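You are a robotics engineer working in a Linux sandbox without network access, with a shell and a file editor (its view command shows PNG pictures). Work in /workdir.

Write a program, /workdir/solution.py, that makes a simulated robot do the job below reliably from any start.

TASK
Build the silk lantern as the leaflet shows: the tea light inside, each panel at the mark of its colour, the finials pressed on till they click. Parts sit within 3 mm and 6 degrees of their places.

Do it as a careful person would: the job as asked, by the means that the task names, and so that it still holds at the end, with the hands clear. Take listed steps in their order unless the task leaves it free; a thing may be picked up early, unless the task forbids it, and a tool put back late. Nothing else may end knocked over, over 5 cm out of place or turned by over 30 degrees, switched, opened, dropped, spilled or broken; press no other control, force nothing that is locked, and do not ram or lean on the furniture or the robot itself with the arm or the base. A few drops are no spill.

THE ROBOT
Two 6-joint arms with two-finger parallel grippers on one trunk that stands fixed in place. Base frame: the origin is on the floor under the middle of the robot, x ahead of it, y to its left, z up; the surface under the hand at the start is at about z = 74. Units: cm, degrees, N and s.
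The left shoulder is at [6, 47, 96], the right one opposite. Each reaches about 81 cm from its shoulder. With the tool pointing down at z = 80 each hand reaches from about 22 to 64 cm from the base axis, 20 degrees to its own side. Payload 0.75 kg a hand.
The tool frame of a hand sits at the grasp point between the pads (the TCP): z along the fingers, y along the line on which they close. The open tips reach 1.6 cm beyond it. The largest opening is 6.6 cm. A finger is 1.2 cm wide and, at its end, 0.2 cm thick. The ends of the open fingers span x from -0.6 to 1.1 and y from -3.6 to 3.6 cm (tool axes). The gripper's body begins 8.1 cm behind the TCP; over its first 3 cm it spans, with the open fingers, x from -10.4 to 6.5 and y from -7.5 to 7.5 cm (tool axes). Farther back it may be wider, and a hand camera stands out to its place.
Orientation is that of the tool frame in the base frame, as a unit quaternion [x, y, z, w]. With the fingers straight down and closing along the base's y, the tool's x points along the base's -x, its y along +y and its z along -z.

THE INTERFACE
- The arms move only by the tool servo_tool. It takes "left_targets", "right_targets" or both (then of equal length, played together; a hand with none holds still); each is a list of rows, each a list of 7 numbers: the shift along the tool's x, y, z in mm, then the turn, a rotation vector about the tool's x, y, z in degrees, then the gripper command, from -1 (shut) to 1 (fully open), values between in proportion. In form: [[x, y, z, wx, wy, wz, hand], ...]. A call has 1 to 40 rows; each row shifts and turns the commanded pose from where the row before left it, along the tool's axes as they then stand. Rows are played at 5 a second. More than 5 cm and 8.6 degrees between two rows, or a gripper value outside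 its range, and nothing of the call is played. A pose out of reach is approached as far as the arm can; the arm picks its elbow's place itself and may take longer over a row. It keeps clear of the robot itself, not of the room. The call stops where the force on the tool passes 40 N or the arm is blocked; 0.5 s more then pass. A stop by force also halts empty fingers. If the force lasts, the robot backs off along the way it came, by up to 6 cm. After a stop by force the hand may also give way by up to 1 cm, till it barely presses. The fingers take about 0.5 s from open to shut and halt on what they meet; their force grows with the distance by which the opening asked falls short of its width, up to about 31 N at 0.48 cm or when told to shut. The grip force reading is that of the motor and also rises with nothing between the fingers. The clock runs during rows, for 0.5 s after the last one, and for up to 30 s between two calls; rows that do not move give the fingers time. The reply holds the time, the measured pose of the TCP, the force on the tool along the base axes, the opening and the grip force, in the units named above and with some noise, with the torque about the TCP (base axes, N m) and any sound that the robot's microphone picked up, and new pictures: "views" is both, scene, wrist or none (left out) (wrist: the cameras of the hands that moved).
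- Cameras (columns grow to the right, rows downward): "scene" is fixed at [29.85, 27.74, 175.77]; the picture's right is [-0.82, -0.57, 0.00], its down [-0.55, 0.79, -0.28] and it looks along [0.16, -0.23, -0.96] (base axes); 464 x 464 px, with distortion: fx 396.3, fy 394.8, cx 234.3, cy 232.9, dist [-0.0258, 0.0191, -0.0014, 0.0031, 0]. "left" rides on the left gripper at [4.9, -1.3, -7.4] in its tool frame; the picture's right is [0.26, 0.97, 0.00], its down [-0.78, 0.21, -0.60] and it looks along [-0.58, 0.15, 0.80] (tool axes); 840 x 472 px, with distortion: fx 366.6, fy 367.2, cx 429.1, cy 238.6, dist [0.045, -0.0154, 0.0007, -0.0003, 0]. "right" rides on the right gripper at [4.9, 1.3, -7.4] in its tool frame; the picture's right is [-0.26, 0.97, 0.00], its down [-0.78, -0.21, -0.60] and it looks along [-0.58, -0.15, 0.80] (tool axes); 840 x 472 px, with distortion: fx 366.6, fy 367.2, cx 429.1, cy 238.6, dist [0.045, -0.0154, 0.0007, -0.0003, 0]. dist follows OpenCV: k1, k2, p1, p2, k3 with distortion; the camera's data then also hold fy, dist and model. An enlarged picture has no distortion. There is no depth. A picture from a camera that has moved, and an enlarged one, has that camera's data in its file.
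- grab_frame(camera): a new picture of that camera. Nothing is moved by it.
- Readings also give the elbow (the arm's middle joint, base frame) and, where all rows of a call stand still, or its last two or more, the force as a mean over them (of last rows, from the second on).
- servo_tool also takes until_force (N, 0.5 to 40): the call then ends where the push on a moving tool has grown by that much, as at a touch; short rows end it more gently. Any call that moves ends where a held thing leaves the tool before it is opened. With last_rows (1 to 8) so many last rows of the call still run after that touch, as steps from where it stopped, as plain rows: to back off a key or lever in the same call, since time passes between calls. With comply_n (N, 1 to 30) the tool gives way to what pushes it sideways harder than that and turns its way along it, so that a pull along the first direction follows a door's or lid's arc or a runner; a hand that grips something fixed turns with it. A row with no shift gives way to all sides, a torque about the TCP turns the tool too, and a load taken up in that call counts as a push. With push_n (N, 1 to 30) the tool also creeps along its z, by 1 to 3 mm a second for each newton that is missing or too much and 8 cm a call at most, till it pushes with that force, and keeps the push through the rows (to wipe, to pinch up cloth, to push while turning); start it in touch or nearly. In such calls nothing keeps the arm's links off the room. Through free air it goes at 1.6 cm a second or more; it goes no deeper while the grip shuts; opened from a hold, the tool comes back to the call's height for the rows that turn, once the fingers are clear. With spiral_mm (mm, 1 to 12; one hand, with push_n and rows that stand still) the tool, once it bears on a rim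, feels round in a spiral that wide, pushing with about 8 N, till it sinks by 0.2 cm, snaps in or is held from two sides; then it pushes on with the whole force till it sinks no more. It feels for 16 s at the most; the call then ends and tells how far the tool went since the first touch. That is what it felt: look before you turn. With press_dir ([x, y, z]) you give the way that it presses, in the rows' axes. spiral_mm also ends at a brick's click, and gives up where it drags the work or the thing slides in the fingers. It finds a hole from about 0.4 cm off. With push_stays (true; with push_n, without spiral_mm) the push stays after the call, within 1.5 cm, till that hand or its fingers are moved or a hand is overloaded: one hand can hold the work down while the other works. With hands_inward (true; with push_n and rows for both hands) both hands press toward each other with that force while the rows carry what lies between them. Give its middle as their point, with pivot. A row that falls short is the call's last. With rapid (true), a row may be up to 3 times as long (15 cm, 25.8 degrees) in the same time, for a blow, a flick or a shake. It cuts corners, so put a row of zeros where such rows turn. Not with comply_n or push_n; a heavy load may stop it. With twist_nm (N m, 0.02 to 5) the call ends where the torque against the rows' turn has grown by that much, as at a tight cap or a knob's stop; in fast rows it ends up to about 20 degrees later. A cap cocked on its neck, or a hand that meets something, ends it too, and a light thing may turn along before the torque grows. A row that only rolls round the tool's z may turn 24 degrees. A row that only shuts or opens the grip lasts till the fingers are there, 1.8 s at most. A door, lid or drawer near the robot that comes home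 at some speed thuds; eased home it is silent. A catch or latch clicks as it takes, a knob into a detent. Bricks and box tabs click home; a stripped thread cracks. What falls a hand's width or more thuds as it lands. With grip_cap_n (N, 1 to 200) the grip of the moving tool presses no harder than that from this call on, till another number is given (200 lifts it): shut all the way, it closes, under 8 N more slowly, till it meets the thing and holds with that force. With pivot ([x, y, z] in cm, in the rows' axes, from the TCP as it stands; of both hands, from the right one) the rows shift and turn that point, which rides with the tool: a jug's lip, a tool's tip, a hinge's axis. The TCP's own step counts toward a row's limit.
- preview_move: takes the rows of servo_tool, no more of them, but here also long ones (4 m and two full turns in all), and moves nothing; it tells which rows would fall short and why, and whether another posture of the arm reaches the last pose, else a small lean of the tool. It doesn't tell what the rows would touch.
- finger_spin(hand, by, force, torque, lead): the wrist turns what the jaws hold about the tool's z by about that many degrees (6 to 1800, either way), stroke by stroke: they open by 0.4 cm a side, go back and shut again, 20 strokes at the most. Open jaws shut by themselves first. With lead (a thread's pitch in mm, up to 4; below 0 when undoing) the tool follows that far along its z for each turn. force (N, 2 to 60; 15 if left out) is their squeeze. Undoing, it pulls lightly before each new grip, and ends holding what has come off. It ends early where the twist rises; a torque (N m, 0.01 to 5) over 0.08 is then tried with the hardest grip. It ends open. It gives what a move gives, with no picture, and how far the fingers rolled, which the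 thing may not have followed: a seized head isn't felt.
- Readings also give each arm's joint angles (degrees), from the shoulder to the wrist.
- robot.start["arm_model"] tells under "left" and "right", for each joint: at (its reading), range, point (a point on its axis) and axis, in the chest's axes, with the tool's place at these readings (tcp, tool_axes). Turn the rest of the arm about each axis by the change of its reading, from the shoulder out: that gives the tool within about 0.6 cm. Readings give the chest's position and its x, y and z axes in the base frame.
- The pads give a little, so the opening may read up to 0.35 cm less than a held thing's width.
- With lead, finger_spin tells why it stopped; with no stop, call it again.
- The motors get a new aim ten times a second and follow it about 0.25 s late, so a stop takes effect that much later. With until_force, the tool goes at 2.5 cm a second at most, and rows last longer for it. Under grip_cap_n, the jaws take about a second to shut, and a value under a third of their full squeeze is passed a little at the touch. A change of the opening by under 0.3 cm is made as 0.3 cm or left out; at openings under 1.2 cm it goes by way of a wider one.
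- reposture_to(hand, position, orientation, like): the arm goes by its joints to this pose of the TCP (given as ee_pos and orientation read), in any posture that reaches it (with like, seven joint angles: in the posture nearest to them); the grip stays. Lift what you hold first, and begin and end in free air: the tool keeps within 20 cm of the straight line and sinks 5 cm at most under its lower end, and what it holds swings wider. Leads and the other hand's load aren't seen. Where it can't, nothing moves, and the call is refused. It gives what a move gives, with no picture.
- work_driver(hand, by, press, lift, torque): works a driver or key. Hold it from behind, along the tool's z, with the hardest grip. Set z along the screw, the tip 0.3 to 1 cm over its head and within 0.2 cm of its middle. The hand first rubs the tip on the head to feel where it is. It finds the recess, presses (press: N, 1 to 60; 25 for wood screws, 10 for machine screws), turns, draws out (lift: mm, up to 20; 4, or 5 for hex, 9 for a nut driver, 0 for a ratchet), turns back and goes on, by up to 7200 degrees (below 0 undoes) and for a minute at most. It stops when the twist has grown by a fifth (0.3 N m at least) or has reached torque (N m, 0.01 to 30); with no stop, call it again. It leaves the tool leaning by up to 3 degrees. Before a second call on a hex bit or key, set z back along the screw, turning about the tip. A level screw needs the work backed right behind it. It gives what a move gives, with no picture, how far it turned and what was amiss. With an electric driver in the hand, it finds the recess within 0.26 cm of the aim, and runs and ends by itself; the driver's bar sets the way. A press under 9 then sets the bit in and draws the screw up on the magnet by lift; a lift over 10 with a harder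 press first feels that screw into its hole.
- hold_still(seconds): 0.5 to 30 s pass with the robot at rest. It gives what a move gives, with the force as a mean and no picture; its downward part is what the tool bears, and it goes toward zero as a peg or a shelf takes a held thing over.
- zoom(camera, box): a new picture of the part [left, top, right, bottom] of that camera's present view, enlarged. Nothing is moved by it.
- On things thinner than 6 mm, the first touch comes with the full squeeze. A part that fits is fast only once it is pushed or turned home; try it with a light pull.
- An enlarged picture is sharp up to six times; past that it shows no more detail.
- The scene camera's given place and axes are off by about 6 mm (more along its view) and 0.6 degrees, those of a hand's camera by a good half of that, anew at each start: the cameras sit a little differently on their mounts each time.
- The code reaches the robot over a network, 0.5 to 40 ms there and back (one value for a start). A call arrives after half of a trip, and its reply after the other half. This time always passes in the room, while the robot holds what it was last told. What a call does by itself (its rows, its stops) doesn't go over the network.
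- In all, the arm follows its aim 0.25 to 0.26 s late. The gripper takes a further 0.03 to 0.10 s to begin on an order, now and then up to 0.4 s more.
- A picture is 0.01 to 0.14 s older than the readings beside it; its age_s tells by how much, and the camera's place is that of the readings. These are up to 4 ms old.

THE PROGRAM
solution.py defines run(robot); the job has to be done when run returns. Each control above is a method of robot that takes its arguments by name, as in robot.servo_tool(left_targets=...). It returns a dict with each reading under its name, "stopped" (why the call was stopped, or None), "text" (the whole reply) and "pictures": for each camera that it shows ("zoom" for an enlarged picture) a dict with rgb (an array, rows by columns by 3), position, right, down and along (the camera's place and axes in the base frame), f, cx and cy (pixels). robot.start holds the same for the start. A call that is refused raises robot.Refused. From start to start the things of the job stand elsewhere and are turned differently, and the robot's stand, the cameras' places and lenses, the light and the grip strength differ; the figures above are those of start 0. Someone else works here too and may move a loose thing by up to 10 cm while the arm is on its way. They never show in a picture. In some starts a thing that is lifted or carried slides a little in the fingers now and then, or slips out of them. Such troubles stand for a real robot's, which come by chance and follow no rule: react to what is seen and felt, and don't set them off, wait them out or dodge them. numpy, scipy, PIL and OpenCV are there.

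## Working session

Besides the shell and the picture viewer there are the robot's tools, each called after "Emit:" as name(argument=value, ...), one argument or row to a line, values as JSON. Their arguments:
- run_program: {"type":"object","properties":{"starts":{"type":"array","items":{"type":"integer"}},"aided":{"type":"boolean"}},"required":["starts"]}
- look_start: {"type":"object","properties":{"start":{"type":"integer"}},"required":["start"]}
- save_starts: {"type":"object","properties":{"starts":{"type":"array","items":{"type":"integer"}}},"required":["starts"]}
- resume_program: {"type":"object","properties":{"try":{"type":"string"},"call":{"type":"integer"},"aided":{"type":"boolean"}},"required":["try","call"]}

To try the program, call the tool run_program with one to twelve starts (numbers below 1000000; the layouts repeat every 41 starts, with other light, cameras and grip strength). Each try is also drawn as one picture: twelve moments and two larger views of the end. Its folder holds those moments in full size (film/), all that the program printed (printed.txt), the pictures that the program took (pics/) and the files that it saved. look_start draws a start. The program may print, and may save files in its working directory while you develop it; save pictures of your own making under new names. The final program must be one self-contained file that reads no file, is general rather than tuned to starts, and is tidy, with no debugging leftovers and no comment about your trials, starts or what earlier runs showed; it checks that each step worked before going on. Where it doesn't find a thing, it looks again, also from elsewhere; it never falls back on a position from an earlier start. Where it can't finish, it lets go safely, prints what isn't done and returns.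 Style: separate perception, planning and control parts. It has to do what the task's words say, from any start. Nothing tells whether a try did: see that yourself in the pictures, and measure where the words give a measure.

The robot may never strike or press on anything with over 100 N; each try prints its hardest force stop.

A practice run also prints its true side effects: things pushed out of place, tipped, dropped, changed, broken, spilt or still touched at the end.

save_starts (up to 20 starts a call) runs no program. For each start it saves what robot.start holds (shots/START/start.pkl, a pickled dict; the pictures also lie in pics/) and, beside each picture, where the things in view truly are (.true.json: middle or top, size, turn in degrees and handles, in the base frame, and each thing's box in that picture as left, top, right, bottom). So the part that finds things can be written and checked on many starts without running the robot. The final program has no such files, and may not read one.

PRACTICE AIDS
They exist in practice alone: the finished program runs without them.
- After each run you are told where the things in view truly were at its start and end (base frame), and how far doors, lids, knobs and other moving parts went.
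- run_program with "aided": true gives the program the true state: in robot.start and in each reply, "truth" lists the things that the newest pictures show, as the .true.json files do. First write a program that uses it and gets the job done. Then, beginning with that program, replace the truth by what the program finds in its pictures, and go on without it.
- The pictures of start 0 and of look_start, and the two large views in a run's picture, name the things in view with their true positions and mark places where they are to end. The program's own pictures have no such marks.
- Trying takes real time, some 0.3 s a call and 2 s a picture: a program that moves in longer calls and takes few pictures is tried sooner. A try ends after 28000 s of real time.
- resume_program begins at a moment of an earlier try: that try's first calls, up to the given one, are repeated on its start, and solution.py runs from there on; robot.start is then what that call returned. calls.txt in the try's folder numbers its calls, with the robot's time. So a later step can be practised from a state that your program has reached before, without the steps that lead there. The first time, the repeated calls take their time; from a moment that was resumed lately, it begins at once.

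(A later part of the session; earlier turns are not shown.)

```bash
cd /workdir; cat src/c_perception.py src/d_scene.py
```

```text
# =============================================================================
# Perception
# =============================================================================

# Materials by log red/green, log green/blue and log brightness against the table: mean and spread.
FEATURES = np.array([[1, -1, 0], [0, 1, -1], BRIGHT], np.float32)
MATERIALS = {"table": ((0, 0, -.05), (.022, .022, .3)), "finger": ((.1, -.03, -1.2), (.03, .03, .2)),
             "brown": ((.34, .12, -.53), (.05, .045, .2)), "wood": ((.28, .26, -.15), (.06, .06, .3)),
             "shade": ((.34, .3, -1.1), (.09, .12, .25)), "gold": ((.31, .69, -.28), (.06, .11, .3)),
             "white": ((.12, -.02, .3), (.04, .04, .2)), "flame": ((.27, .38, -.07), (.06, .08, .25)),
             "yellow": ((.22, 1.08, -.3), (.07, .22, .35)), "red": ((1.2, -.1, -.7), (.22, .12, .35)),
             "blue": ((-.39, -.6, -.5), (.12, .12, .35)), "black": ((.14, -.05, -1.2), (.05, .05, .3))}


class View:
    """One picture of a hand camera. Points are given in the camera's frame."""

    BINS = 8

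    def __init__(self, picture):
        self.rgb = picture["rgb"]
        self.height, self.width = self.rgb.shape[:2]
        self.focal = np.array([picture["f"], picture.get("fy", picture["f"])])
        self.centre = np.array([picture["cx"], picture["cy"]]) - .5
        self.dist = np.array(picture.get("dist", np.zeros(5)), float)
        self.linear = (65535 * (np.arange(256) / 255) ** 2.2).astype(np.uint16)[self.rgb]
        self.hidden = np.zeros((self.height, self.width), np.uint8)
        self.reference = self.colour = self.distances = None

    def log_rgb(self):
        return np.log(cv2.GaussianBlur(self.rgb.astype(np.float32), (0, 0), 1.) + 12)

    def project(self, points):
        k1, k2, p1, p2, _ = self.dist
        depth = np.maximum(points[..., 2], .3)
        x, y = points[..., 0] / depth, points[..., 1] / depth
        r2 = np.minimum(x * x + y * y, 2.)
        gain = 1 + r2 * (k1 + r2 * k2)
        bent = np.stack([x * gain + 2 * p1 * x * y + p2 * (r2 + 2 * x * x),
                         y * gain + p1 * (r2 + 2 * y * y) + 2 * p2 * x * y], axis=-1)
        return bent * self.focal + self.centre

    def jacobian(self, points, origin):
        """Pixels per step of the body that carries the points, shape (n, 2, 6)."""
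        shifts = (self.project(points[:, None] + 1e-3 * np.eye(3)) - self.project(points)[:, None]) / 1e-3
        shifts = shifts.transpose(0, 2, 1)
        return np.concatenate([shifts, np.cross((points - origin)[:, None], shifts)], axis=2)

    def cover(self, points):
        hull = cv2.convexHull(np.clip(self.project(points), -5000, 5000).astype(np.int32))
        cv2.fillConvexPoly(self.hidden, hull, 1)
        cv2.polylines(self.hidden, [hull], True, 1, 9)

    def read(self, image, pixels):
        columns = np.clip(pixels[..., 0] + .5, 0, self.width - 1).astype(int)
        rows = np.clip(pixels[..., 1] + .5, 0, self.height - 1).astype(int)
        return image[rows, columns]

    def shows(self, pixels):
        inside = np.all((pixels > 3) & (pixels < [self.width - 4, self.height - 4]), axis=-1)
        return inside & (self.read(self.hidden, pixels) == 0)

    def balance(self, reference, finger_pixels):
        """Measures colours against the table's; if that is not known, the fingers tell it roughly."""
        features, reaches = cv2.transform(self.log_rgb(), FEATURES), (.025,)
        if reference is None:
            reference = np.median(self.read(features, finger_pixels), axis=0) - MATERIALS["finger"][0]
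            reaches = (.06, .03, .025)
        for reach in reaches:
            sample = features[::4, ::4][self.hidden[::4, ::4] == 0]
            sample = sample[np.all(np.abs(sample - reference) < (reach, reach, .7), axis=1)]
            if len(sample) > 600:
                reference = np.median(sample, axis=0)
        self.reference = reference.astype(np.float32)
        self.colour = (features - self.reference).astype(np.float16)

    def material(self, name, pixels=None):
        """How much some pixels, or all of them, look like the material, from 0 to 1."""
        if name.startswith("not "):
            return 1 - self.material(name[4:], pixels)
        mean, spread = np.array(MATERIALS[name], np.float32)
        away = ((self.colour if pixels is None else self.read(self.colour, pixels)) - mean) / spread
        return 1 / (1 + (np.einsum("...i,...i", away, away) / 5) ** 3)

    def pixels_of(self, name):
        return (self.material(name) > .5) & (self.hidden == 0)

    def rays(self, pixels):
        matrix = np.array([[self.focal[0], 0, self.centre[0]], [0, self.focal[1], self.centre[1]], [0, 0, 1]])
        flat = cv2.undistortPoints(pixels[:, None].astype(float), matrix, self.dist)[:, 0]
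        return np.c_[flat, np.ones(len(flat))]

    def edge_distances(self):
        """For each of several directions, the distance to the nearest edge, in quarter pixels."""
        if self.distances is None:
            log = self.log_rgb()
            dx, dy = (cv2.Sobel(log, cv2.CV_32F, *order, scale=1000 / 8) for order in ((1, 0), (0, 1)))
            edges = (cv2.Canny(dx.astype(np.int16), dy.astype(np.int16), 14, 30, L2gradient=True) > 0)
            edges &= self.hidden == 0
            doubled = np.arctan2(2 * (dx * dy)[edges].sum(1), (dx * dx - dy * dy)[edges].sum(1))
            maps = np.ones((self.BINS, self.height, self.width), np.uint8)
            for k in range(self.BINS):
                maps[k][edges] = np.abs(wrapped(doubled / 2 - k * np.pi / self.BINS, np.pi)) > 22 * DEG
            self.distances = np.array([cv2.convertScaleAbs(np.minimum(cv2.distanceTransform(m, cv2.DIST_L2, 3), 99), alpha=4)
                                       for m in maps])
        return self.distances

    def find_edges(self, pixels, normals, keys, reach):
        """The offset of the best edge near each pixel along its normal, and its contrast."""
        offsets = np.arange(-np.ceil(reach) - 3, np.ceil(reach) + 3.1, .5)
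        tangents = normals[:, ::-1] * [1, -1]
        line = pixels[:, None] + offsets[:, None] * normals[:, None]
        profile = np.mean([cv2.remap(self.linear, (line + along * tangents[:, None]).astype(np.float32),
                                     None, cv2.INTER_LINEAR, borderMode=cv2.BORDER_REPLICATE)
                           for along in (-1.5, -.5, .5, 1.5)], axis=0) / 65535
        slope = gaussian_filter1d(profile, 1.5, axis=1, order=1)
        level = gaussian_filter1d(profile, 3., axis=1) + .012
        relative, keyed = slope / level, np.any(keys, axis=1)[:, None]
        contrast = np.where(keyed, np.einsum("nkc,nc->nk", relative, keys), norm(relative, axis=2) / 3 ** .5)
        peaks = (contrast >= np.roll(contrast, 1, axis=1)) & (contrast >= np.roll(contrast, -1, axis=1))
        merit = np.sqrt(np.maximum(contrast, 0)) * np.exp(-(offsets / reach) ** 2)
        merit *= peaks & (np.abs(offsets) <= reach + .5)
        best, rows = np.clip(merit.argmax(axis=1), 4, len(offsets) - 5), np.arange(len(pixels))
        # Blur acts on linear light, so that is where the edge's exact place is taken from.
        direction = np.where(keyed, keys, relative[rows, best]) / level[rows, best]
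        rise = np.einsum("nkc,nc->nk", slope, direction)
        near = best[:, None] + np.arange(-2, 3)
        top = near[rows, rise[rows[:, None], near].argmax(axis=1)]
        before, peak, after = rise[rows, top - 1], rise[rows, top], rise[rows, top + 1]
        fraction = np.clip(.5 * (before - after) / np.minimum(before - 2 * peak + after, -1e-9), -1, 1)
        return offsets[top] + .5 * fraction, np.where(merit.max(axis=1) > 0, contrast[rows, best], 0)


def blocked(eye, points, boxes, shrink):
    """Which points lie behind one of the boxes, seen from the eye."""
    rays = points - eye
    rays = np.where(np.abs(rays) < 1e-9, 1e-9, rays)[:, None]
    half = boxes[:, 1] - shrink
    first, second = (boxes[:, 0] - half - eye) / rays, (boxes[:, 0] + half - eye) / rays
    enter, leave = np.minimum(first, second).max(axis=2), np.maximum(first, second).min(axis=2)
    return np.any((enter < leave) & (enter < 1) & (leave > 0), axis=1)


Fit = namedtuple("Fit", "pose information pull seen matched")


class Fitter:
    """Fits one shape to one view. Poses are in the camera's frame."""

    FLOOR = np.r_[[.008] * 3, [.04 * DEG] * 3]

    def __init__(self, view, shape, others=()):
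        self.view, self.shape, self.others = view, shape, others

    def in_sight(self, points, own_pose=None):
        """Which of some points nothing hides."""
        clear = self.view.shows(self.view.project(points)) & (points[:, 2] > 1.5)
        bodies = [(boxes, pose, -.04) for boxes, pose in self.others]
        if own_pose is not None and len(self.shape.boxes) and not self.shape.round:
            bodies.append((self.shape.boxes, own_pose, .04))
        for boxes, pose, shrink in bodies:
            back = inverse(pose)
            clear[clear] = ~blocked(back[:3, 3], carry(back, points[clear]), boxes, shrink)
        return clear

    def likeness(self, poses, exact=False):
        """How well the colours agree at each of the poses, and what share of the spots is in sight."""
        view, shape = self.view, self.shape
        turned = poses[:, :3, :3].transpose(0, 2, 1)
        points = shape.spot @ turned + poses[:, None, :3, 3]
        pixels = view.project(points)
        facing = np.sum(points * (shape.facing @ turned), axis=2) <= 0
        shown = self.in_sight(points.reshape(-1, 3)).reshape(facing.shape) if exact else view.shows(pixels)
        shown &= facing
        scores = []
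        for material in np.unique(shape.material):
            these = shape.material == material
            values = view.material(material, pixels[:, these]) * shown[:, these]
            scores.append((values.sum(axis=1) + .25) / (shown[:, these].sum(axis=1) + .5))
        return np.prod(scores, axis=0) ** (1 / len(scores)), shown.sum(axis=1) / facing.sum(axis=1)

    def samples(self, pose):
        """The edge samples to be seen, their keys, and the pixels of edge each stands for."""
        shape = self.shape
        sight = inverse(pose)[:3, 3] - shape.point
        front1, front2 = np.sum(sight * shape.face1, axis=1) > 0, np.sum(sight * shape.face2, axis=1) > 0
        index = np.flatnonzero((front1 != front2) | (front1 & shape.crease))
        index = index[self.in_sight(carry(pose, shape.point[index]), pose)]
        ends = [self.view.project(carry(pose, shape.point[index] + sign * shape.length[index, None]
                                        * shape.tangent[index] / 2)) for sign in (1, -1)]
        lengths = norm(ends[0] - ends[1], axis=1)
        strides = np.floor(np.cumsum(np.minimum(lengths, 3)) / 3)
        keep = np.diff(strides, prepend=0) > 0
        index, lengths = index[keep], np.maximum(lengths[keep], 3)
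        flat = np.all(shape.face1[index] == shape.face2[index], axis=1)
        keyed = flat | (front1 != front2)[index]
        return index, shape.key[index] * keyed[:, None], lengths

    def traces(self, pose, index):
        """Pixels, edge normals (towards the keyed side) and Jacobians of some samples."""
        points = carry(pose, self.shape.point[index])
        jacobian = self.view.jacobian(points, pose[:3, 3])
        tangents, sides = (np.einsum("nij,nj->ni", jacobian[:, :, :3], vectors[index] @ pose[:3, :3].T)
                           for vectors in (self.shape.tangent, self.shape.side))
        normals = tangents[:, ::-1] * [1, -1] / (norm(tangents, axis=1, keepdims=True) + 1e-9)
        normals *= np.where(np.sum(normals * sides, axis=1) < 0, -1, 1)[:, None]
        return self.view.project(points), normals, jacobian

    def search(self, prior, spread, rng):
        """A few poses within the prior's spread at which the outline lies on edges."""
        index, _, lengths = self.samples(prior)
        if len(index) < 6:
            return []
        index = index[np.searchsorted(np.cumsum(lengths), (np.arange(130) + .5) / 130 * lengths.sum())]
        _, _, jacobian = self.traces(prior, index)
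        root = np.linalg.cholesky(spread + 1e-10 * np.eye(6))
        pixels_per_sigma, axes = np.linalg.svd((jacobian @ root).reshape(-1, 6) / len(index) ** .5,
                                               full_matrices=False)[1:]
        if pixels_per_sigma[0] < 1.2:
            return [prior]
        root = root @ axes.T
        cloud = rng.normal(size=(int(np.clip(400 * pixels_per_sigma[0], 1200, 6000)), 6)) * 1.3
        blur = max(2., .45 * pixels_per_sigma[0])
        while True:
            scores = self.chamfer(prior, index, cloud @ root.T, blur) - .004 * np.sum(cloud ** 2, axis=1)
            cloud = cloud[np.argsort(-scores)]
            leaders = cloud[distinct(cloud[:400] * pixels_per_sigma, blur, 40)]
            if blur < 1.6:
                break
            blur *= .62
            jitter = np.minimum(blur / (pixels_per_sigma + 1e-9), .6)
            parents = leaders[(rng.random(1000) ** 2 * len(leaders)).astype(int)]
            cloud = np.vstack([leaders, parents + rng.normal(size=parents.shape) * jitter * .7])
        leaders = leaders[distinct(leaders * pixels_per_sigma, 3., 3)]
        return [prior] + [nudged(prior, root @ leader) for leader in leaders]

    def chamfer(self, pose, index, steps, blur):
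        """How well the samples lie on edges of their direction after each of the steps."""
        view, normals = self.view, self.traces(pose, index)[1]
        bins = np.round(np.arctan2(normals[:, 1], normals[:, 0]) / np.pi * view.BINS).astype(int) % view.BINS
        turns = Rotation.from_rotvec(steps[:, 3:]).as_matrix() @ pose[:3, :3]
        points = self.shape.point[index] @ turns.transpose(0, 2, 1) + (pose[:3, 3] + steps[:, :3])[:, None]
        pixels = view.project(points.astype(np.float32))
        columns = np.clip(pixels[..., 0] + .5, 0, view.width - 1).astype(int)
        rows = np.clip(pixels[..., 1] + .5, 0, view.height - 1).astype(int)
        closeness = 1 / (1 + (view.edge_distances()[bins, rows, columns] / (4 * blur)) ** 2)
        return np.where(view.shows(pixels), closeness, .3).mean(axis=1)

    def refine(self, pose, prior, spread):
        """Pulls the shape onto the nearest edges."""
        stiffness = np.linalg.inv(spread + 1e-10 * np.eye(6))
        for stage, reach in enumerate((3.5, 2.5, 2., 1.5)):
            if stage in (0, 2):
                index, keys, lengths = self.samples(pose)
                if len(index) < 6:
                    return None
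            pixels, normals, jacobian = self.traces(pose, index)
            offsets, contrast = self.view.find_edges(pixels, normals, keys, reach)
            rows = np.einsum("ni,nij->nj", normals, jacobian)
            trust = contrast ** 2 / (contrast ** 2 + .012 ** 2)
            away, step = step_between(prior, pose), np.zeros(6)
            for tolerance in (reach, .6 * reach, .45 * reach):
                weights = trust / (1 + ((offsets - rows @ step) / tolerance) ** 2) ** 2
                # The samples of one line share their bias, so a long line counts for little more.
                shared = np.bincount(self.shape.line[index], weights)[self.shape.line[index]]
                weights /= .4 ** 2 + shared * .2 ** 2
                information = (rows.T * weights) @ rows
                pull = (rows.T * weights) @ offsets
                step = np.linalg.solve(information + stiffness, pull - stiffness @ away)
            pose = nudged(pose, step)
        hits = trust * np.exp(-.5 * ((offsets - rows @ step) / .8) ** 2)
        self.debug = pixels, hits, offsets - rows @ step, index, contrast
        soften = np.linalg.inv(2 * np.eye(6) + information * self.FLOOR ** 2)
        return Fit(pose, soften @ information, soften @ (pull - information @ step), lengths.sum(),
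                   hits @ lengths / lengths.sum())

    def locate(self, prior, spread, rng):
        """The best fit within the prior's spread, or None if too little would be in sight."""
        stiffness = np.linalg.inv(spread + 1e-10 * np.eye(6))

        def merit(fit):
            away = step_between(prior, fit.pose)
            return fit.matched - .004 * away @ stiffness @ away

        fits = [self.refine(pose, prior, spread) for pose in self.search(prior, spread, rng)]
        return max(filter(None, fits), key=merit, default=None)


def distinct(points, spacing, most):
    """Indices of the first points that keep the spacing from those before them."""
    free, chosen = np.ones(len(points), bool), []
    while free.any() and len(chosen) < most:
        chosen.append(free.argmax())
        free &= norm(points - points[chosen[-1]], axis=1) > spacing
    return chosen


def doubt(shift, angle, offset=(0, 0, 0)):
    """The covariance of a pose that lies at `offset` from a point known to so many cm and degrees."""
    root = lever(offset) * np.r_[np.broadcast_to(shift, 3), np.broadcast_to(angle, 3) * DEG]
    return root @ root.T


class Node:
    """A pose that the filter estimates, relative to its parent or else to the robot's base."""

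    def __init__(self, scene):
        self.scene, self.parent, self.local = scene, None, np.eye(4)
        self.block = slice(6 * len(scene.nodes), 6 * len(scene.nodes) + 6)
        scene.nodes.append(self)
        scene.covariance = np.pad(scene.covariance, (0, 6))

    def pose(self):
        return self.parent.pose() @ self.local if self.parent else self.local

    def jacobian(self):
        """The step of the pose for a step of the filter's state."""
        if self.parent:
            rotation = self.parent.pose()[:3, :3]
            jacobian = lever(rotation @ self.local[:3, 3]) @ self.parent.jacobian()
        else:
            rotation, jacobian = np.eye(3), np.zeros((6, len(self.scene.covariance)))
        jacobian[:, self.block] = both_axes(rotation)
        return jacobian

    def correct(self, step):
        self.local = nudged(self.local, step)

    def fade(self, keep):
        self.scene.covariance[self.block] *= keep
        self.scene.covariance[:, self.block] *= keep

    def loosen(self, spread):
        self.scene.covariance[self.block, self.block] += spread

    def reset(self, parent, local, spread):
        self.parent, self.local = parent, local
        self.fade(0)
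        self.loosen(spread)


class Thing(Node):
    """A part of the lantern. Its slack is how far it may shift without being lost from sight.

    It is settled once it has clicked home or further parts have been built onto it.
    """

    def __init__(self, scene, name, kind, shape):
        super().__init__(scene)
        self.name, self.kind, self.shape = name, kind, shape
        self.known = self.studied = self.settled = False
        self.slack = self.last_seen = None

    def put(self, parent, local, spread, slack):
        self.reset(parent, local, spread)
        self.known, self.slack = True, slack

    def forget(self):
        self.known, self.studied, self.last_seen = False, False, self.centre()

    def centre(self):
        return carry(self.pose(), self.shape.middle)


class Limb(Node):
    """An arm's readings and their errors: an offset in each joint, a little flex, the camera's mount."""

    OFFSETS = np.array([1., .7, .7, 2.2, 1.5, 3.]) * DEG
    FLEX = doubt(.08, .2)

    def __init__(self, scene, name, start):
        super().__init__(scene)
        self.name, self.kinematics = name, Kinematics(name)
        self.offsets, self.joints = np.zeros(6), None
        self.loosen(np.diag(self.OFFSETS ** 2))
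        self.tool, self.camera, self.fingers = Node(scene), Node(scene), Node(scene)
        self.tool.reset(self, np.eye(4), self.FLEX)
        self.fingers.reset(self.tool, np.eye(4), doubt(.03, .1))
        picture = start["pictures"][name]
        axes = Rotation.from_matrix(np.array([picture[axis] for axis in ("right", "down", "along")]).T)
        mount = inverse(self.read_pose(start)) @ pose_of(picture["position"], axes.as_matrix())
        self.camera.reset(self.tool, mount, doubt(.35, .3))
        self.read(start)

    def read_pose(self, reply):
        return pose_of(reply[self.name + "_ee_pos"],
                       Rotation.from_quat(reply[self.name + "_orientation"]).as_matrix())

    def read(self, reply):
        """Takes the joint angles from a reply; they and the pose are both rounded, so both are used."""
        rough = self.kinematics.from_readings(reply[self.name + "_joint angles"])
        pose, jacobian = self.kinematics.chain(rough)
        weights = np.diag(doubt(.005, .04)) ** -.5
        self.assume(rough + np.linalg.lstsq(
            np.vstack([jacobian * weights[:, None], np.eye(6) / (.03 * DEG)]),
            np.r_[step_between(pose, self.read_pose(reply)) * weights, np.zeros(6)], rcond=None)[0])
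        self.gap = reply[self.name + "_finger_gap"]
        self.force = np.array(reply.get(self.name + "_mean force", reply[self.name + "_wrist_force"]))

    def assume(self, joints):
        """The farther the joints go, the less is known of the flex."""
        if self.joints is not None:
            keep = np.exp(-np.abs(joints - self.joints) @ [1, 1, 1, .5, .5, .3] / (60 * DEG))
            self.tool.local = between(np.eye(4), self.tool.local, keep)
            self.tool.fade(keep)
            self.tool.loosen(self.FLEX * (1 - keep ** 2))
        self.joints = joints

    def pose(self):
        return self.kinematics.tool(self.joints + self.offsets)

    def jacobian(self):
        jacobian = np.zeros((6, len(self.scene.covariance)))
        jacobian[:, self.block] = self.kinematics.chain(self.joints + self.offsets)[1]
        return jacobian

    def correct(self, step):
        self.offsets = self.offsets + step

    def joints_for(self, poses):
        """The joint readings at which the tool truly has these poses."""
        return self.kinematics.solve(poses @ inverse(self.tool.local)) - self.offsets

    def bearings(self, tool=None):
        """The level directions away from the shoulder and around it at a tool pose, and the distance."""
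        away = ((self.tool.pose() if tool is None else tool)[:3, 3] - self.kinematics.shoulder) * (1, 1, 0)
        return away / norm(away), np.cross(EZ, away) / norm(away), norm(away)

    def above(self, tool, height):
        """A pose over another and a little outward, from which shoulder and elbow both go down to it."""
        return shifted(tool, EZ * height + self.bearings(tool)[0] * (.08 + .08 * height))

    def tool_at(self, joints):
        return self.kinematics.tool(joints + self.offsets) @ self.tool.local


class Scene:
    """A Kalman filter over the errors of both arms and the poses of all things."""

    def __init__(self, start):
        self.nodes, self.covariance = [], np.zeros((0, 0))
        self.limbs = {name: Limb(self, name, start) for name in ("left", "right")}
        post, finial = post_shape(), finial_shape()
        self.base = Thing(self, "base", "base", base_shape())
        self.light = Thing(self, "tea light", "light", light_shape())
        self.posts = [Thing(self, "post", "post", post) for _ in range(4)]
        self.panels = {colour: Thing(self, colour + " panel", "panel", panel_shape(colour))
                       for colour in COLOURS}
        self.frame = Thing(self, "top frame", "frame", frame_shape())
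        self.finials = [Thing(self, "finial", "finial", finial) for _ in range(4)]
        self.things = [node for node in self.nodes if isinstance(node, Thing)]

    def read(self, reply):
        for limb in self.limbs.values():
            limb.read(reply)

    @contextmanager
    def supposing(self):
        """Whatever is learnt within this block is forgotten after it."""
        covariance, states = self.covariance.copy(), [dict(vars(node)) for node in self.nodes]
        yield
        self.covariance = covariance
        for node, state in zip(self.nodes, states):
            vars(node).update(state)

    def known(self):
        return [thing for thing in self.things if thing.known and (thing.parent is not self.base or self.base.known)]

    def held(self, limb):
        return [thing for thing in self.known() if thing.parent is limb.tool]

    def holder(self, thing):
        return next((limb for limb in self.limbs.values() if thing.known and thing.parent is limb.tool), None)

    def offset(self, thing, seat):
        """By how many cm and radians a part on the base misses a seat."""
        steps = np.array([step_between(seat, thing.local @ turned) for turned in thing.shape.symmetries])
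        step = steps[norm(steps[:, 3:], axis=1).argmin()]
        return norm(step[:3]), norm(step[3:5] if thing.shape.round else step[3:])

    def sits(self, thing, seat):
        allowed = (2, np.pi) if thing.settled else (.3, 5.5 * DEG)
        return thing.known and thing.parent is self.base and np.all(np.less(self.offset(thing, seat), allowed))

    def is_seated(self, thing):
        return any(self.sits(thing, seat) for seat in SEATS.get(thing.kind, ()))

    def free_seats(self, kind):
        return [seat for seat in SEATS[kind]
                if not any(self.sits(thing, seat) for thing in self.things if thing.kind == kind)]

    def relative(self, camera, node):
        """A node's pose in a camera's frame, and its Jacobian."""
        eye, pose = camera.pose(), node.pose()
        jacobian = node.jacobian() - lever(pose[:3, 3] - eye[:3, 3]) @ camera.jacobian()
        return inverse(eye) @ pose, both_axes(eye[:3, :3].T) @ jacobian

    def expect(self, camera, node):
        pose, jacobian = self.relative(camera, node)
        return pose, jacobian @ self.covariance @ jacobian.T

    def leeway(self, camera, node, movers):
        """The doubt that is added to a node's pose if some things may have shifted."""
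        jacobian = self.relative(camera, node)[1]
        return sum(jacobian[:, each.block] @ each.slack @ jacobian[:, each.block].T for each in movers)

    def surprise(self, camera, node, fit):
        """Chi-square of a fit against what was expected."""
        pose, spread = self.expect(camera, node)
        away = step_between(pose, fit.pose)
        return away @ np.linalg.solve(np.eye(6) + fit.information @ spread, fit.information) @ away

    def absorb(self, camera, node, fit):
        total = np.zeros(len(self.covariance))
        for _ in range(3):
            pose, jacobian = self.relative(camera, node)
            across = self.covariance @ jacobian.T
            gain = across @ np.linalg.inv(np.eye(6) + fit.information @ jacobian @ across)
            step = gain @ (fit.information @ (step_between(pose, fit.pose) + jacobian @ total) + fit.pull)
            for each in self.nodes:
                each.correct((step - total)[each.block])
            total = step
        self.covariance -= gain @ fit.information @ across.T
        self.covariance = (self.covariance + self.covariance.T) / 2

    def solids(self, but=()):
        """The boxes and poses of all known things and of both hands."""
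        solids = [(thing.shape.boxes, thing.pose()) for thing in self.known() if thing not in but]
        return solids + [(Gripper.boxes(limb.gap), limb.tool.pose())
                         for limb in self.limbs.values() if limb not in but]
```

```bash
cd /workdir; cat src/e_eyes.py
```

```text
def lying(height, radius, tip=90):
    """The pose of a turned or square part on its side, its middle over the origin."""
    return pose_of(EZ * radius) @ spin(EY, tip * DEG) @ pose_of(-EZ * height / 2)


# The ways in which a thing may rest on the table or on a board: the pose, the doubt in its height
# and in its tilt, and a handicap for the unusual ones.
Rest = namedtuple("Rest", "pose height tilt odds", defaults=(0,))
FLAT, SEATED = Rest(np.eye(4), .02, .1), Rest(np.eye(4), .3, 1.5)
RAISED = pose_of(EZ * BOARD_THICK / 2)
RESTS = {"base": [FLAT],
         "light": [Rest(RAISED, .5, 14), Rest(RAISED @ lying(1.9, 1.9), .5, 10, -.06)],
         "post": [Rest(RAISED, .4, .1), Rest(RAISED @ lying(POST_HEIGHT, 1.1), .5, 5, -.04)],
         "panel": [Rest(pose_of(EZ * BOARD_THICK), .05, 2)],
         "frame": [Rest(pose_of(EZ * 2), .2, 1), Rest(RAISED, .5, 4, -.04)],
         "finial": [Rest(RAISED, .4, .1), Rest(RAISED @ lying(2.1, .9), .4, 4, -.03),
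                    Rest(RAISED @ lying(2.1, 1.2, 125), .3, 12, -.06)]}
Trial = namedtuple("Trial", "score pose rest fits")
CONFIRMED = {"panel": .68}
WORK_AREA = np.array([(18, -58), (72, 58)])


def flat_poses(cloud, z):
    """Poses from rows of x, y and yaw."""
    poses = np.tile(np.eye(4), (len(cloud), 1, 1))
    poses[:, :3, :3] = Rotation.from_rotvec(np.outer(cloud[:, 2], EZ)).as_matrix()
    poses[:, :2, 3], poses[:, 2, 3] = cloud[:, :2], z
    return poses


def table_grid(spacing, z=TABLE):
    axes = [np.arange(low, high, spacing) for low, high in WORK_AREA.T]
    return np.stack(np.meshgrid(*axes, [z], indexing="ij"), axis=-1)[:, :, 0]


class Eyes:
    """Turns pictures into knowledge of the scene."""

    CELL = .5

    def __init__(self, scene):
        self.scene, self.rng = scene, np.random.default_rng(0)
        self.lenses, self.table_views = {}, []
        self.marks = np.zeros((4, len(COLOURS)))

    def view(self, limb, picture):
        """Prepares a picture; the open fingers in the first one tell how the camera is mounted."""
        view, scene, first = View(picture), self.scene, self.lenses.get(limb.name)
        view.limb, view.joints, view.confirms = limb, limb.joints, set()
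        if not first:
            fitter = Fitter(view, Gripper.shape(limb.gap))
            fit = fitter.locate(*scene.expect(limb.camera, limb.fingers), self.rng)
            if fit and fit.matched > .7:
                scene.absorb(limb.camera, limb.fingers, fit)
            self.lenses[limb.name] = view
        tool = inverse(limb.camera.local)
        for side in (1, -1):
            for sections in (Gripper.FINGER, Gripper.KNUCKLE):
                view.cover(carry(tool, Gripper.corners(sections, limb.gap, side)))
        fingers = [(.8, side * (limb.gap / 2 + .3), z) for side in (1, -1) for z in (0, -1, -2)]
        view.balance(first and first.reference, view.project(carry(tool, fingers)))
        self.table_views.append((limb, limb.joints, np.packbits(view.pixels_of("table"), axis=1)))
        return view

    @contextmanager
    def back_to(self, view):
        """Within this block the arm is taken to stand as it did for the picture."""
        now = view.limb.joints
        view.limb.assume(view.joints)
        yield
        view.limb.assume(now)

    def fitter(self, view, thing):
        back = inverse(view.limb.camera.pose())
        return Fitter(view, thing.shape, [(boxes, back @ pose)
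                                          for boxes, pose in self.scene.solids(but=(thing, view.limb))])

    def measure(self, view, thing, movers=()):
        """The fit of a thing near its expected pose; False if it is not there, None if that cannot be told.

        The movers are the things that may have shifted, and the thing with them.
        """
        scene, camera, fitter = self.scene, view.limb.camera, self.fitter(view, thing)
        prior, spread = scene.expect(camera, thing)
        seen, leeway = fitter.samples(prior)[2].sum(), scene.leeway(camera, thing, movers)
        ample = seen > 25 + 16 * thing.shape.radius
        if not ample and (seen < 50 or not movers):
            return None
        fit = fitter.locate(prior, spread + .02 * leeway, self.rng)
        if ample and movers and (not fit or fit.matched < .7 or scene.surprise(camera, thing, fit) > 16):
            wide = fitter.locate(prior, spread + leeway, self.rng)
            if wide and (not fit or wide.matched > fit.matched + .03 + 15 / seen):
                fit = wide
        self.note(view, thing, fitter, fit)
        if not fit or fit.matched + min(fitter.likeness(fit.pose[None], True)[0][0] - .5, 0) / 2 < .5:
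            return False if ample else None
        surprise = scene.surprise(camera, thing, fit)
        if movers and surprise > 16:
            # A jump is believed only if the edges lie clearly better there than part of the way.
            pose = between(prior, fit.pose, 3 / surprise ** .5)
            cautious = fitter.refine(pose, pose, np.zeros((6, 6)))
            if cautious and cautious.matched > fit.matched - .03 - 15 / seen:
                fit = fit._replace(pose=pose, pull=0 * fit.pull)
            elif ample:
                for mover in movers:
                    mover.loosen(mover.slack)
            else:
                return None
        if ample:
            view.confirms.add(thing)
        return fit

    def note(self, view, thing, fitter, fit):
        pass

    def track(self, view, thing):
        """Refines a known thing's pose. False if it is not there, None if the view cannot tell."""
        base = self.scene.base
        fit = self.measure(view, thing, [thing] + [base] * (thing.parent is base and base not in view.confirms))
        if fit:
            self.accept(view, thing, fit)
        return fit and True

    def accept(self, view, thing, fit):
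        self.scene.absorb(view.limb.camera, thing, fit)
        if thing is self.scene.base:
            fitter = self.fitter(view, thing)
            for votes, quarter in zip(self.marks, QUARTERS):
                points = carry(fit.pose @ quarter, [(6.45, y, PLATE_TOP + .03) for y in np.linspace(-1.4, 1.4, 5)])
                pixels = view.project(points[fitter.in_sight(points, fit.pose)])
                votes += [view.material(colour, pixels).sum() for colour in COLOURS]

    def mark_colours(self):
        """The colour on each side of the base, or None while that is in doubt."""
        orders = sorted(itertools.permutations(range(4)), key=lambda order: -self.marks[range(4), order].sum())
        lead = self.marks[range(4), orders[0]].sum() - self.marks[range(4), orders[1]].sum()
        return [COLOURS[k] for k in orders[0]] if lead > 3 else None

    def guesses(self, view, thing, rest, most):
        """A few poses of a thing at rest at which its colours agree with the picture."""
        fitter, shape, rng, count = self.fitter(view, thing), thing.shape, self.rng, 3000
        eye, anchor = view.limb.camera.pose(), shape.material[0]
        rows, columns = np.nonzero(view.pixels_of(anchor))
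        if len(rows) < 5:
            return []
        chosen = rng.integers(len(rows), size=count)
        rays = view.rays(np.c_[columns[chosen], rows[chosen]]) @ eye[:3, :3].T
        spots = carry(rest.pose, shape.spot[rng.choice(np.flatnonzero(shape.material == anchor), count)])
        yaws = rng.uniform(0, 2 * np.pi, count)
        hits = eye[:3, 3] + rays * ((TABLE + spots[:, 2] - eye[2, 3]) / np.minimum(rays[:, 2], -.3))[:, None]
        cloud = np.c_[(hits - Rotation.from_rotvec(np.outer(yaws, EZ)).apply(spots))[:, :2], yaws]
        sizes = max(1, shape.radius / 7) * np.array([1, 1, 1 / (norm(spots[:, :2], axis=1).max() + .3)])
        for jitter, children in ((.5, 25), (.25, 25), (.1, 3), (0, 0)):
            cloud = cloud[np.all((cloud[:, :2] > WORK_AREA[0]) & (cloud[:, :2] < WORK_AREA[1]), axis=1)]
            if not len(cloud):
                return []
            poses = flat_poses(cloud, TABLE) @ rest.pose
            scores, shown = fitter.likeness(inverse(eye) @ poses, exact=not children)
            scores *= np.minimum(shown / .75, 1)
            order = np.argsort(-scores)[:1500]
            leaders = cloud[order[distinct(cloud[order, :2], .6, 50)]]
            if children:
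                brood = np.repeat(leaders, children, axis=0)
                cloud = np.vstack([leaders, brood + rng.normal(size=brood.shape) * jitter * sizes])
        order = order[scores[order] > .55]
        return poses[order[distinct(cloud[order, :2], 1.8, most)]]

    def lay(self, thing, pose, rest):
        """Enters a thing at a guessed pose."""
        if rest is SEATED:
            return self.seat(thing, inverse(self.scene.base.pose()) @ pose)
        turning = 0 if thing.shape.round and rest is RESTS[thing.kind][0] else 3 + 20 / thing.shape.radius
        offset = pose[:3, 3] - carry(pose, thing.shape.middle)
        thing.put(None, pose, doubt((.6, .6, rest.height), (rest.tilt, rest.tilt, turning), offset),
                  doubt((.4, .4, rest.height / 2), (rest.tilt / 2, rest.tilt / 2, turning / 2), offset))

    def seat(self, thing, seat):
        """Enters a part as sitting on the base."""
        thing.put(self.scene.base, seat, doubt((.05, .05, .08), (.4, .4, 0 if thing.shape.round else 1.5)),
                  doubt((.1, .1, .4), (1.5, 1.5, 0 if thing.shape.round else 3)))

    def agreement(self, thing, pose, views):
        """How far the colours in all pictures bear out a guess; negative if they tell against it."""
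        centre, radius = pose_of(carry(pose, thing.shape.middle)), thing.shape.radius
        cloud = self.rng.normal(size=(80, 3)) * (.35, .35, .3 / radius) * max(1, radius / 6)
        poses, total, weight = centre @ flat_poses(cloud, 0) @ inverse(centre) @ pose, 0, 1
        for view in views:
            with self.back_to(view):
                fitter, seen = self.fitter(view, thing), inverse(view.limb.camera.pose()) @ poses
            scores, shown = fitter.likeness(seen)
            (score,), (shown,) = fitter.likeness(seen[[np.argmax(scores * np.minimum(shown, .75))]], exact=True)
            total, weight = total + shown ** 2 * (score - .45), weight + shown ** 2
        return total / weight

    def examine(self, thing, pose, rest, views, agreement):
        """Tries a guess: it scores by how well the outline matches in two views, and by its colours."""
        fits, misses = [], 0
        with self.scene.supposing():
            self.lay(thing, pose, rest)
            for view in views:
                with self.back_to(view):
                    fit = self.measure(view, thing)
                    if fit and fit.matched > .55 and self.scene.surprise(view.limb.camera, thing, fit) < 25:
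                        self.scene.absorb(view.limb.camera, thing, fit)
                        fits.append((view, fit))
                    elif fit is not None:
                        misses += 1
                if len(fits) > 2 or misses > 2 * len(fits):
                    break
            pose = thing.pose()
        return Trial((sum(sorted(fit.matched for _, fit in fits)[-2:]) + agreement) / 2, pose, rest, fits)

    def sweep(self, thing, near, views):
        """Tries all directions in which a thing may lie on its side near a pose."""
        centre = carry(near, thing.shape.middle)
        agreement = self.agreement(thing, near, views)
        views = sorted(views, key=lambda view: norm((view.limb.tool_at(view.joints) @ view.limb.camera.local)[:3, 3] - centre))
        return [self.examine(thing, flat_pose(*centre[:2], TABLE, yaw * DEG) @ rest.pose, rest, views, agreement + rest.odds)
                for rest in RESTS[thing.kind][1:] for yaw in range(0, 360, 30)]

    def find(self, things, views, thorough=False):
        """Looks all over some pictures for things of one shape whose poses are unknown.

        The places of promising guesses that could not be confirmed are returned.
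        """
        thing, guesses, trials = things[0], [], []
        for rest, view in itertools.product(RESTS[thing.kind], views):
            with self.back_to(view):
                poses = self.guesses(view, thing, rest, len(things) + 1)
            guesses += [(self.agreement(thing, pose, views) + rest.odds, pose, rest, view) for pose in poses
                        if not self.is_taken(thing, pose)]
        if thing.kind in SEATS and self.scene.base.known:
            poses = [self.scene.base.pose() @ seat for seat in self.scene.free_seats(thing.kind)]
            guesses += [(self.agreement(thing, pose, views), pose, SEATED, views[-1]) for pose in poses]
        if thing is self.scene.base and thing.last_seen is not None:
            guesses.append((.3, thing.pose(), FLAT, views[-1]))
        for agreement, guess, rest, view in sorted(guesses, key=lambda entry: -entry[0]):
            centre = carry(guess, thing.shape.middle)
            nearby = [trial.score for trial in trials if trial.rest is rest
                      and norm(centre - carry(trial.pose, thing.shape.middle)) < 1.5]
            if agreement > .05 and len(trials) < 3 + 5 * len(things) and len(nearby) < 3 and max(nearby, default=0) < .9:
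                trials.append(self.examine(thing, guess, rest, sorted(views, key=lambda other: other is not view), agreement))
        best = max(trials, key=lambda trial: trial.score, default=None)
        if thorough and best and best.score < 1:
            trials += self.sweep(thing, best.pose, views)
        trials.sort(key=lambda trial: -trial.score)
        self.trials = thing, trials
        for trial in trials:
            thing = next((each for each in things if not each.known), None)
            if thing and trial.score > CONFIRMED.get(thing.kind, .8) and (
                    trial.rest is SEATED or not self.is_taken(thing, trial.pose)):
                self.adopt(thing, trial)
        missing = [each for each in things if not each.known]
        return [carry(trial.pose, missing[0].shape.middle) for trial in trials
                if missing and not self.is_taken(missing[0], trial.pose)][:len(missing) + 1]

    def adopt(self, thing, trial):
        """Enters a thing that was found. The base is turned so that its marks are where they were."""
        self.lay(thing, trial.pose, trial.rest)
        marks, self.marks = self.marks, np.zeros_like(self.marks)
        for view, fit in trial.fits:
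            with self.back_to(view):
                self.accept(view, thing, fit)
        quarters = np.argmax([np.sum(np.roll(self.marks, -k, axis=0) * marks) for k in range(4)])
        thing.local = thing.local @ QUARTERS[quarters]
        self.marks = marks + np.roll(self.marks, -quarters, axis=0)

    def is_taken(self, thing, pose):
        """Whether the middle of a thing at that pose would lie within another thing."""
        centre = carry(pose, thing.shape.middle)
        return any(np.all(np.abs(carry(inverse(other.pose()), centre) - other.shape.middle)
                          < np.abs(other.shape.point - other.shape.middle).max(axis=0) + (.6, .6, 1.2))
                   for other in self.scene.known())

    def read_cells(self, cells, points):
        index = np.round((points[..., :2] - WORK_AREA[0]) / self.CELL).astype(int).clip(0, np.array(cells.shape) - 1)
        return cells[index[..., 0], index[..., 1]]

    def bare_table(self):
        """The cells of the work area in which the bare table top was seen."""
        cells = table_grid(self.CELL)
        bare = np.zeros(cells.shape[:2], np.uint8)
        for limb, joints, packed in self.table_views:
            lens, table = self.lenses[limb.name], np.unpackbits(packed, axis=1)
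            points = carry(inverse(limb.tool_at(joints) @ limb.camera.local), cells)
            pixels = lens.project(points)
            inside = np.all((pixels > 0) & (pixels < (lens.width, lens.height)), axis=-1) & (points[..., 2] > 1)
            bare |= inside & (lens.read(table, pixels) > 0)
        return bare
```

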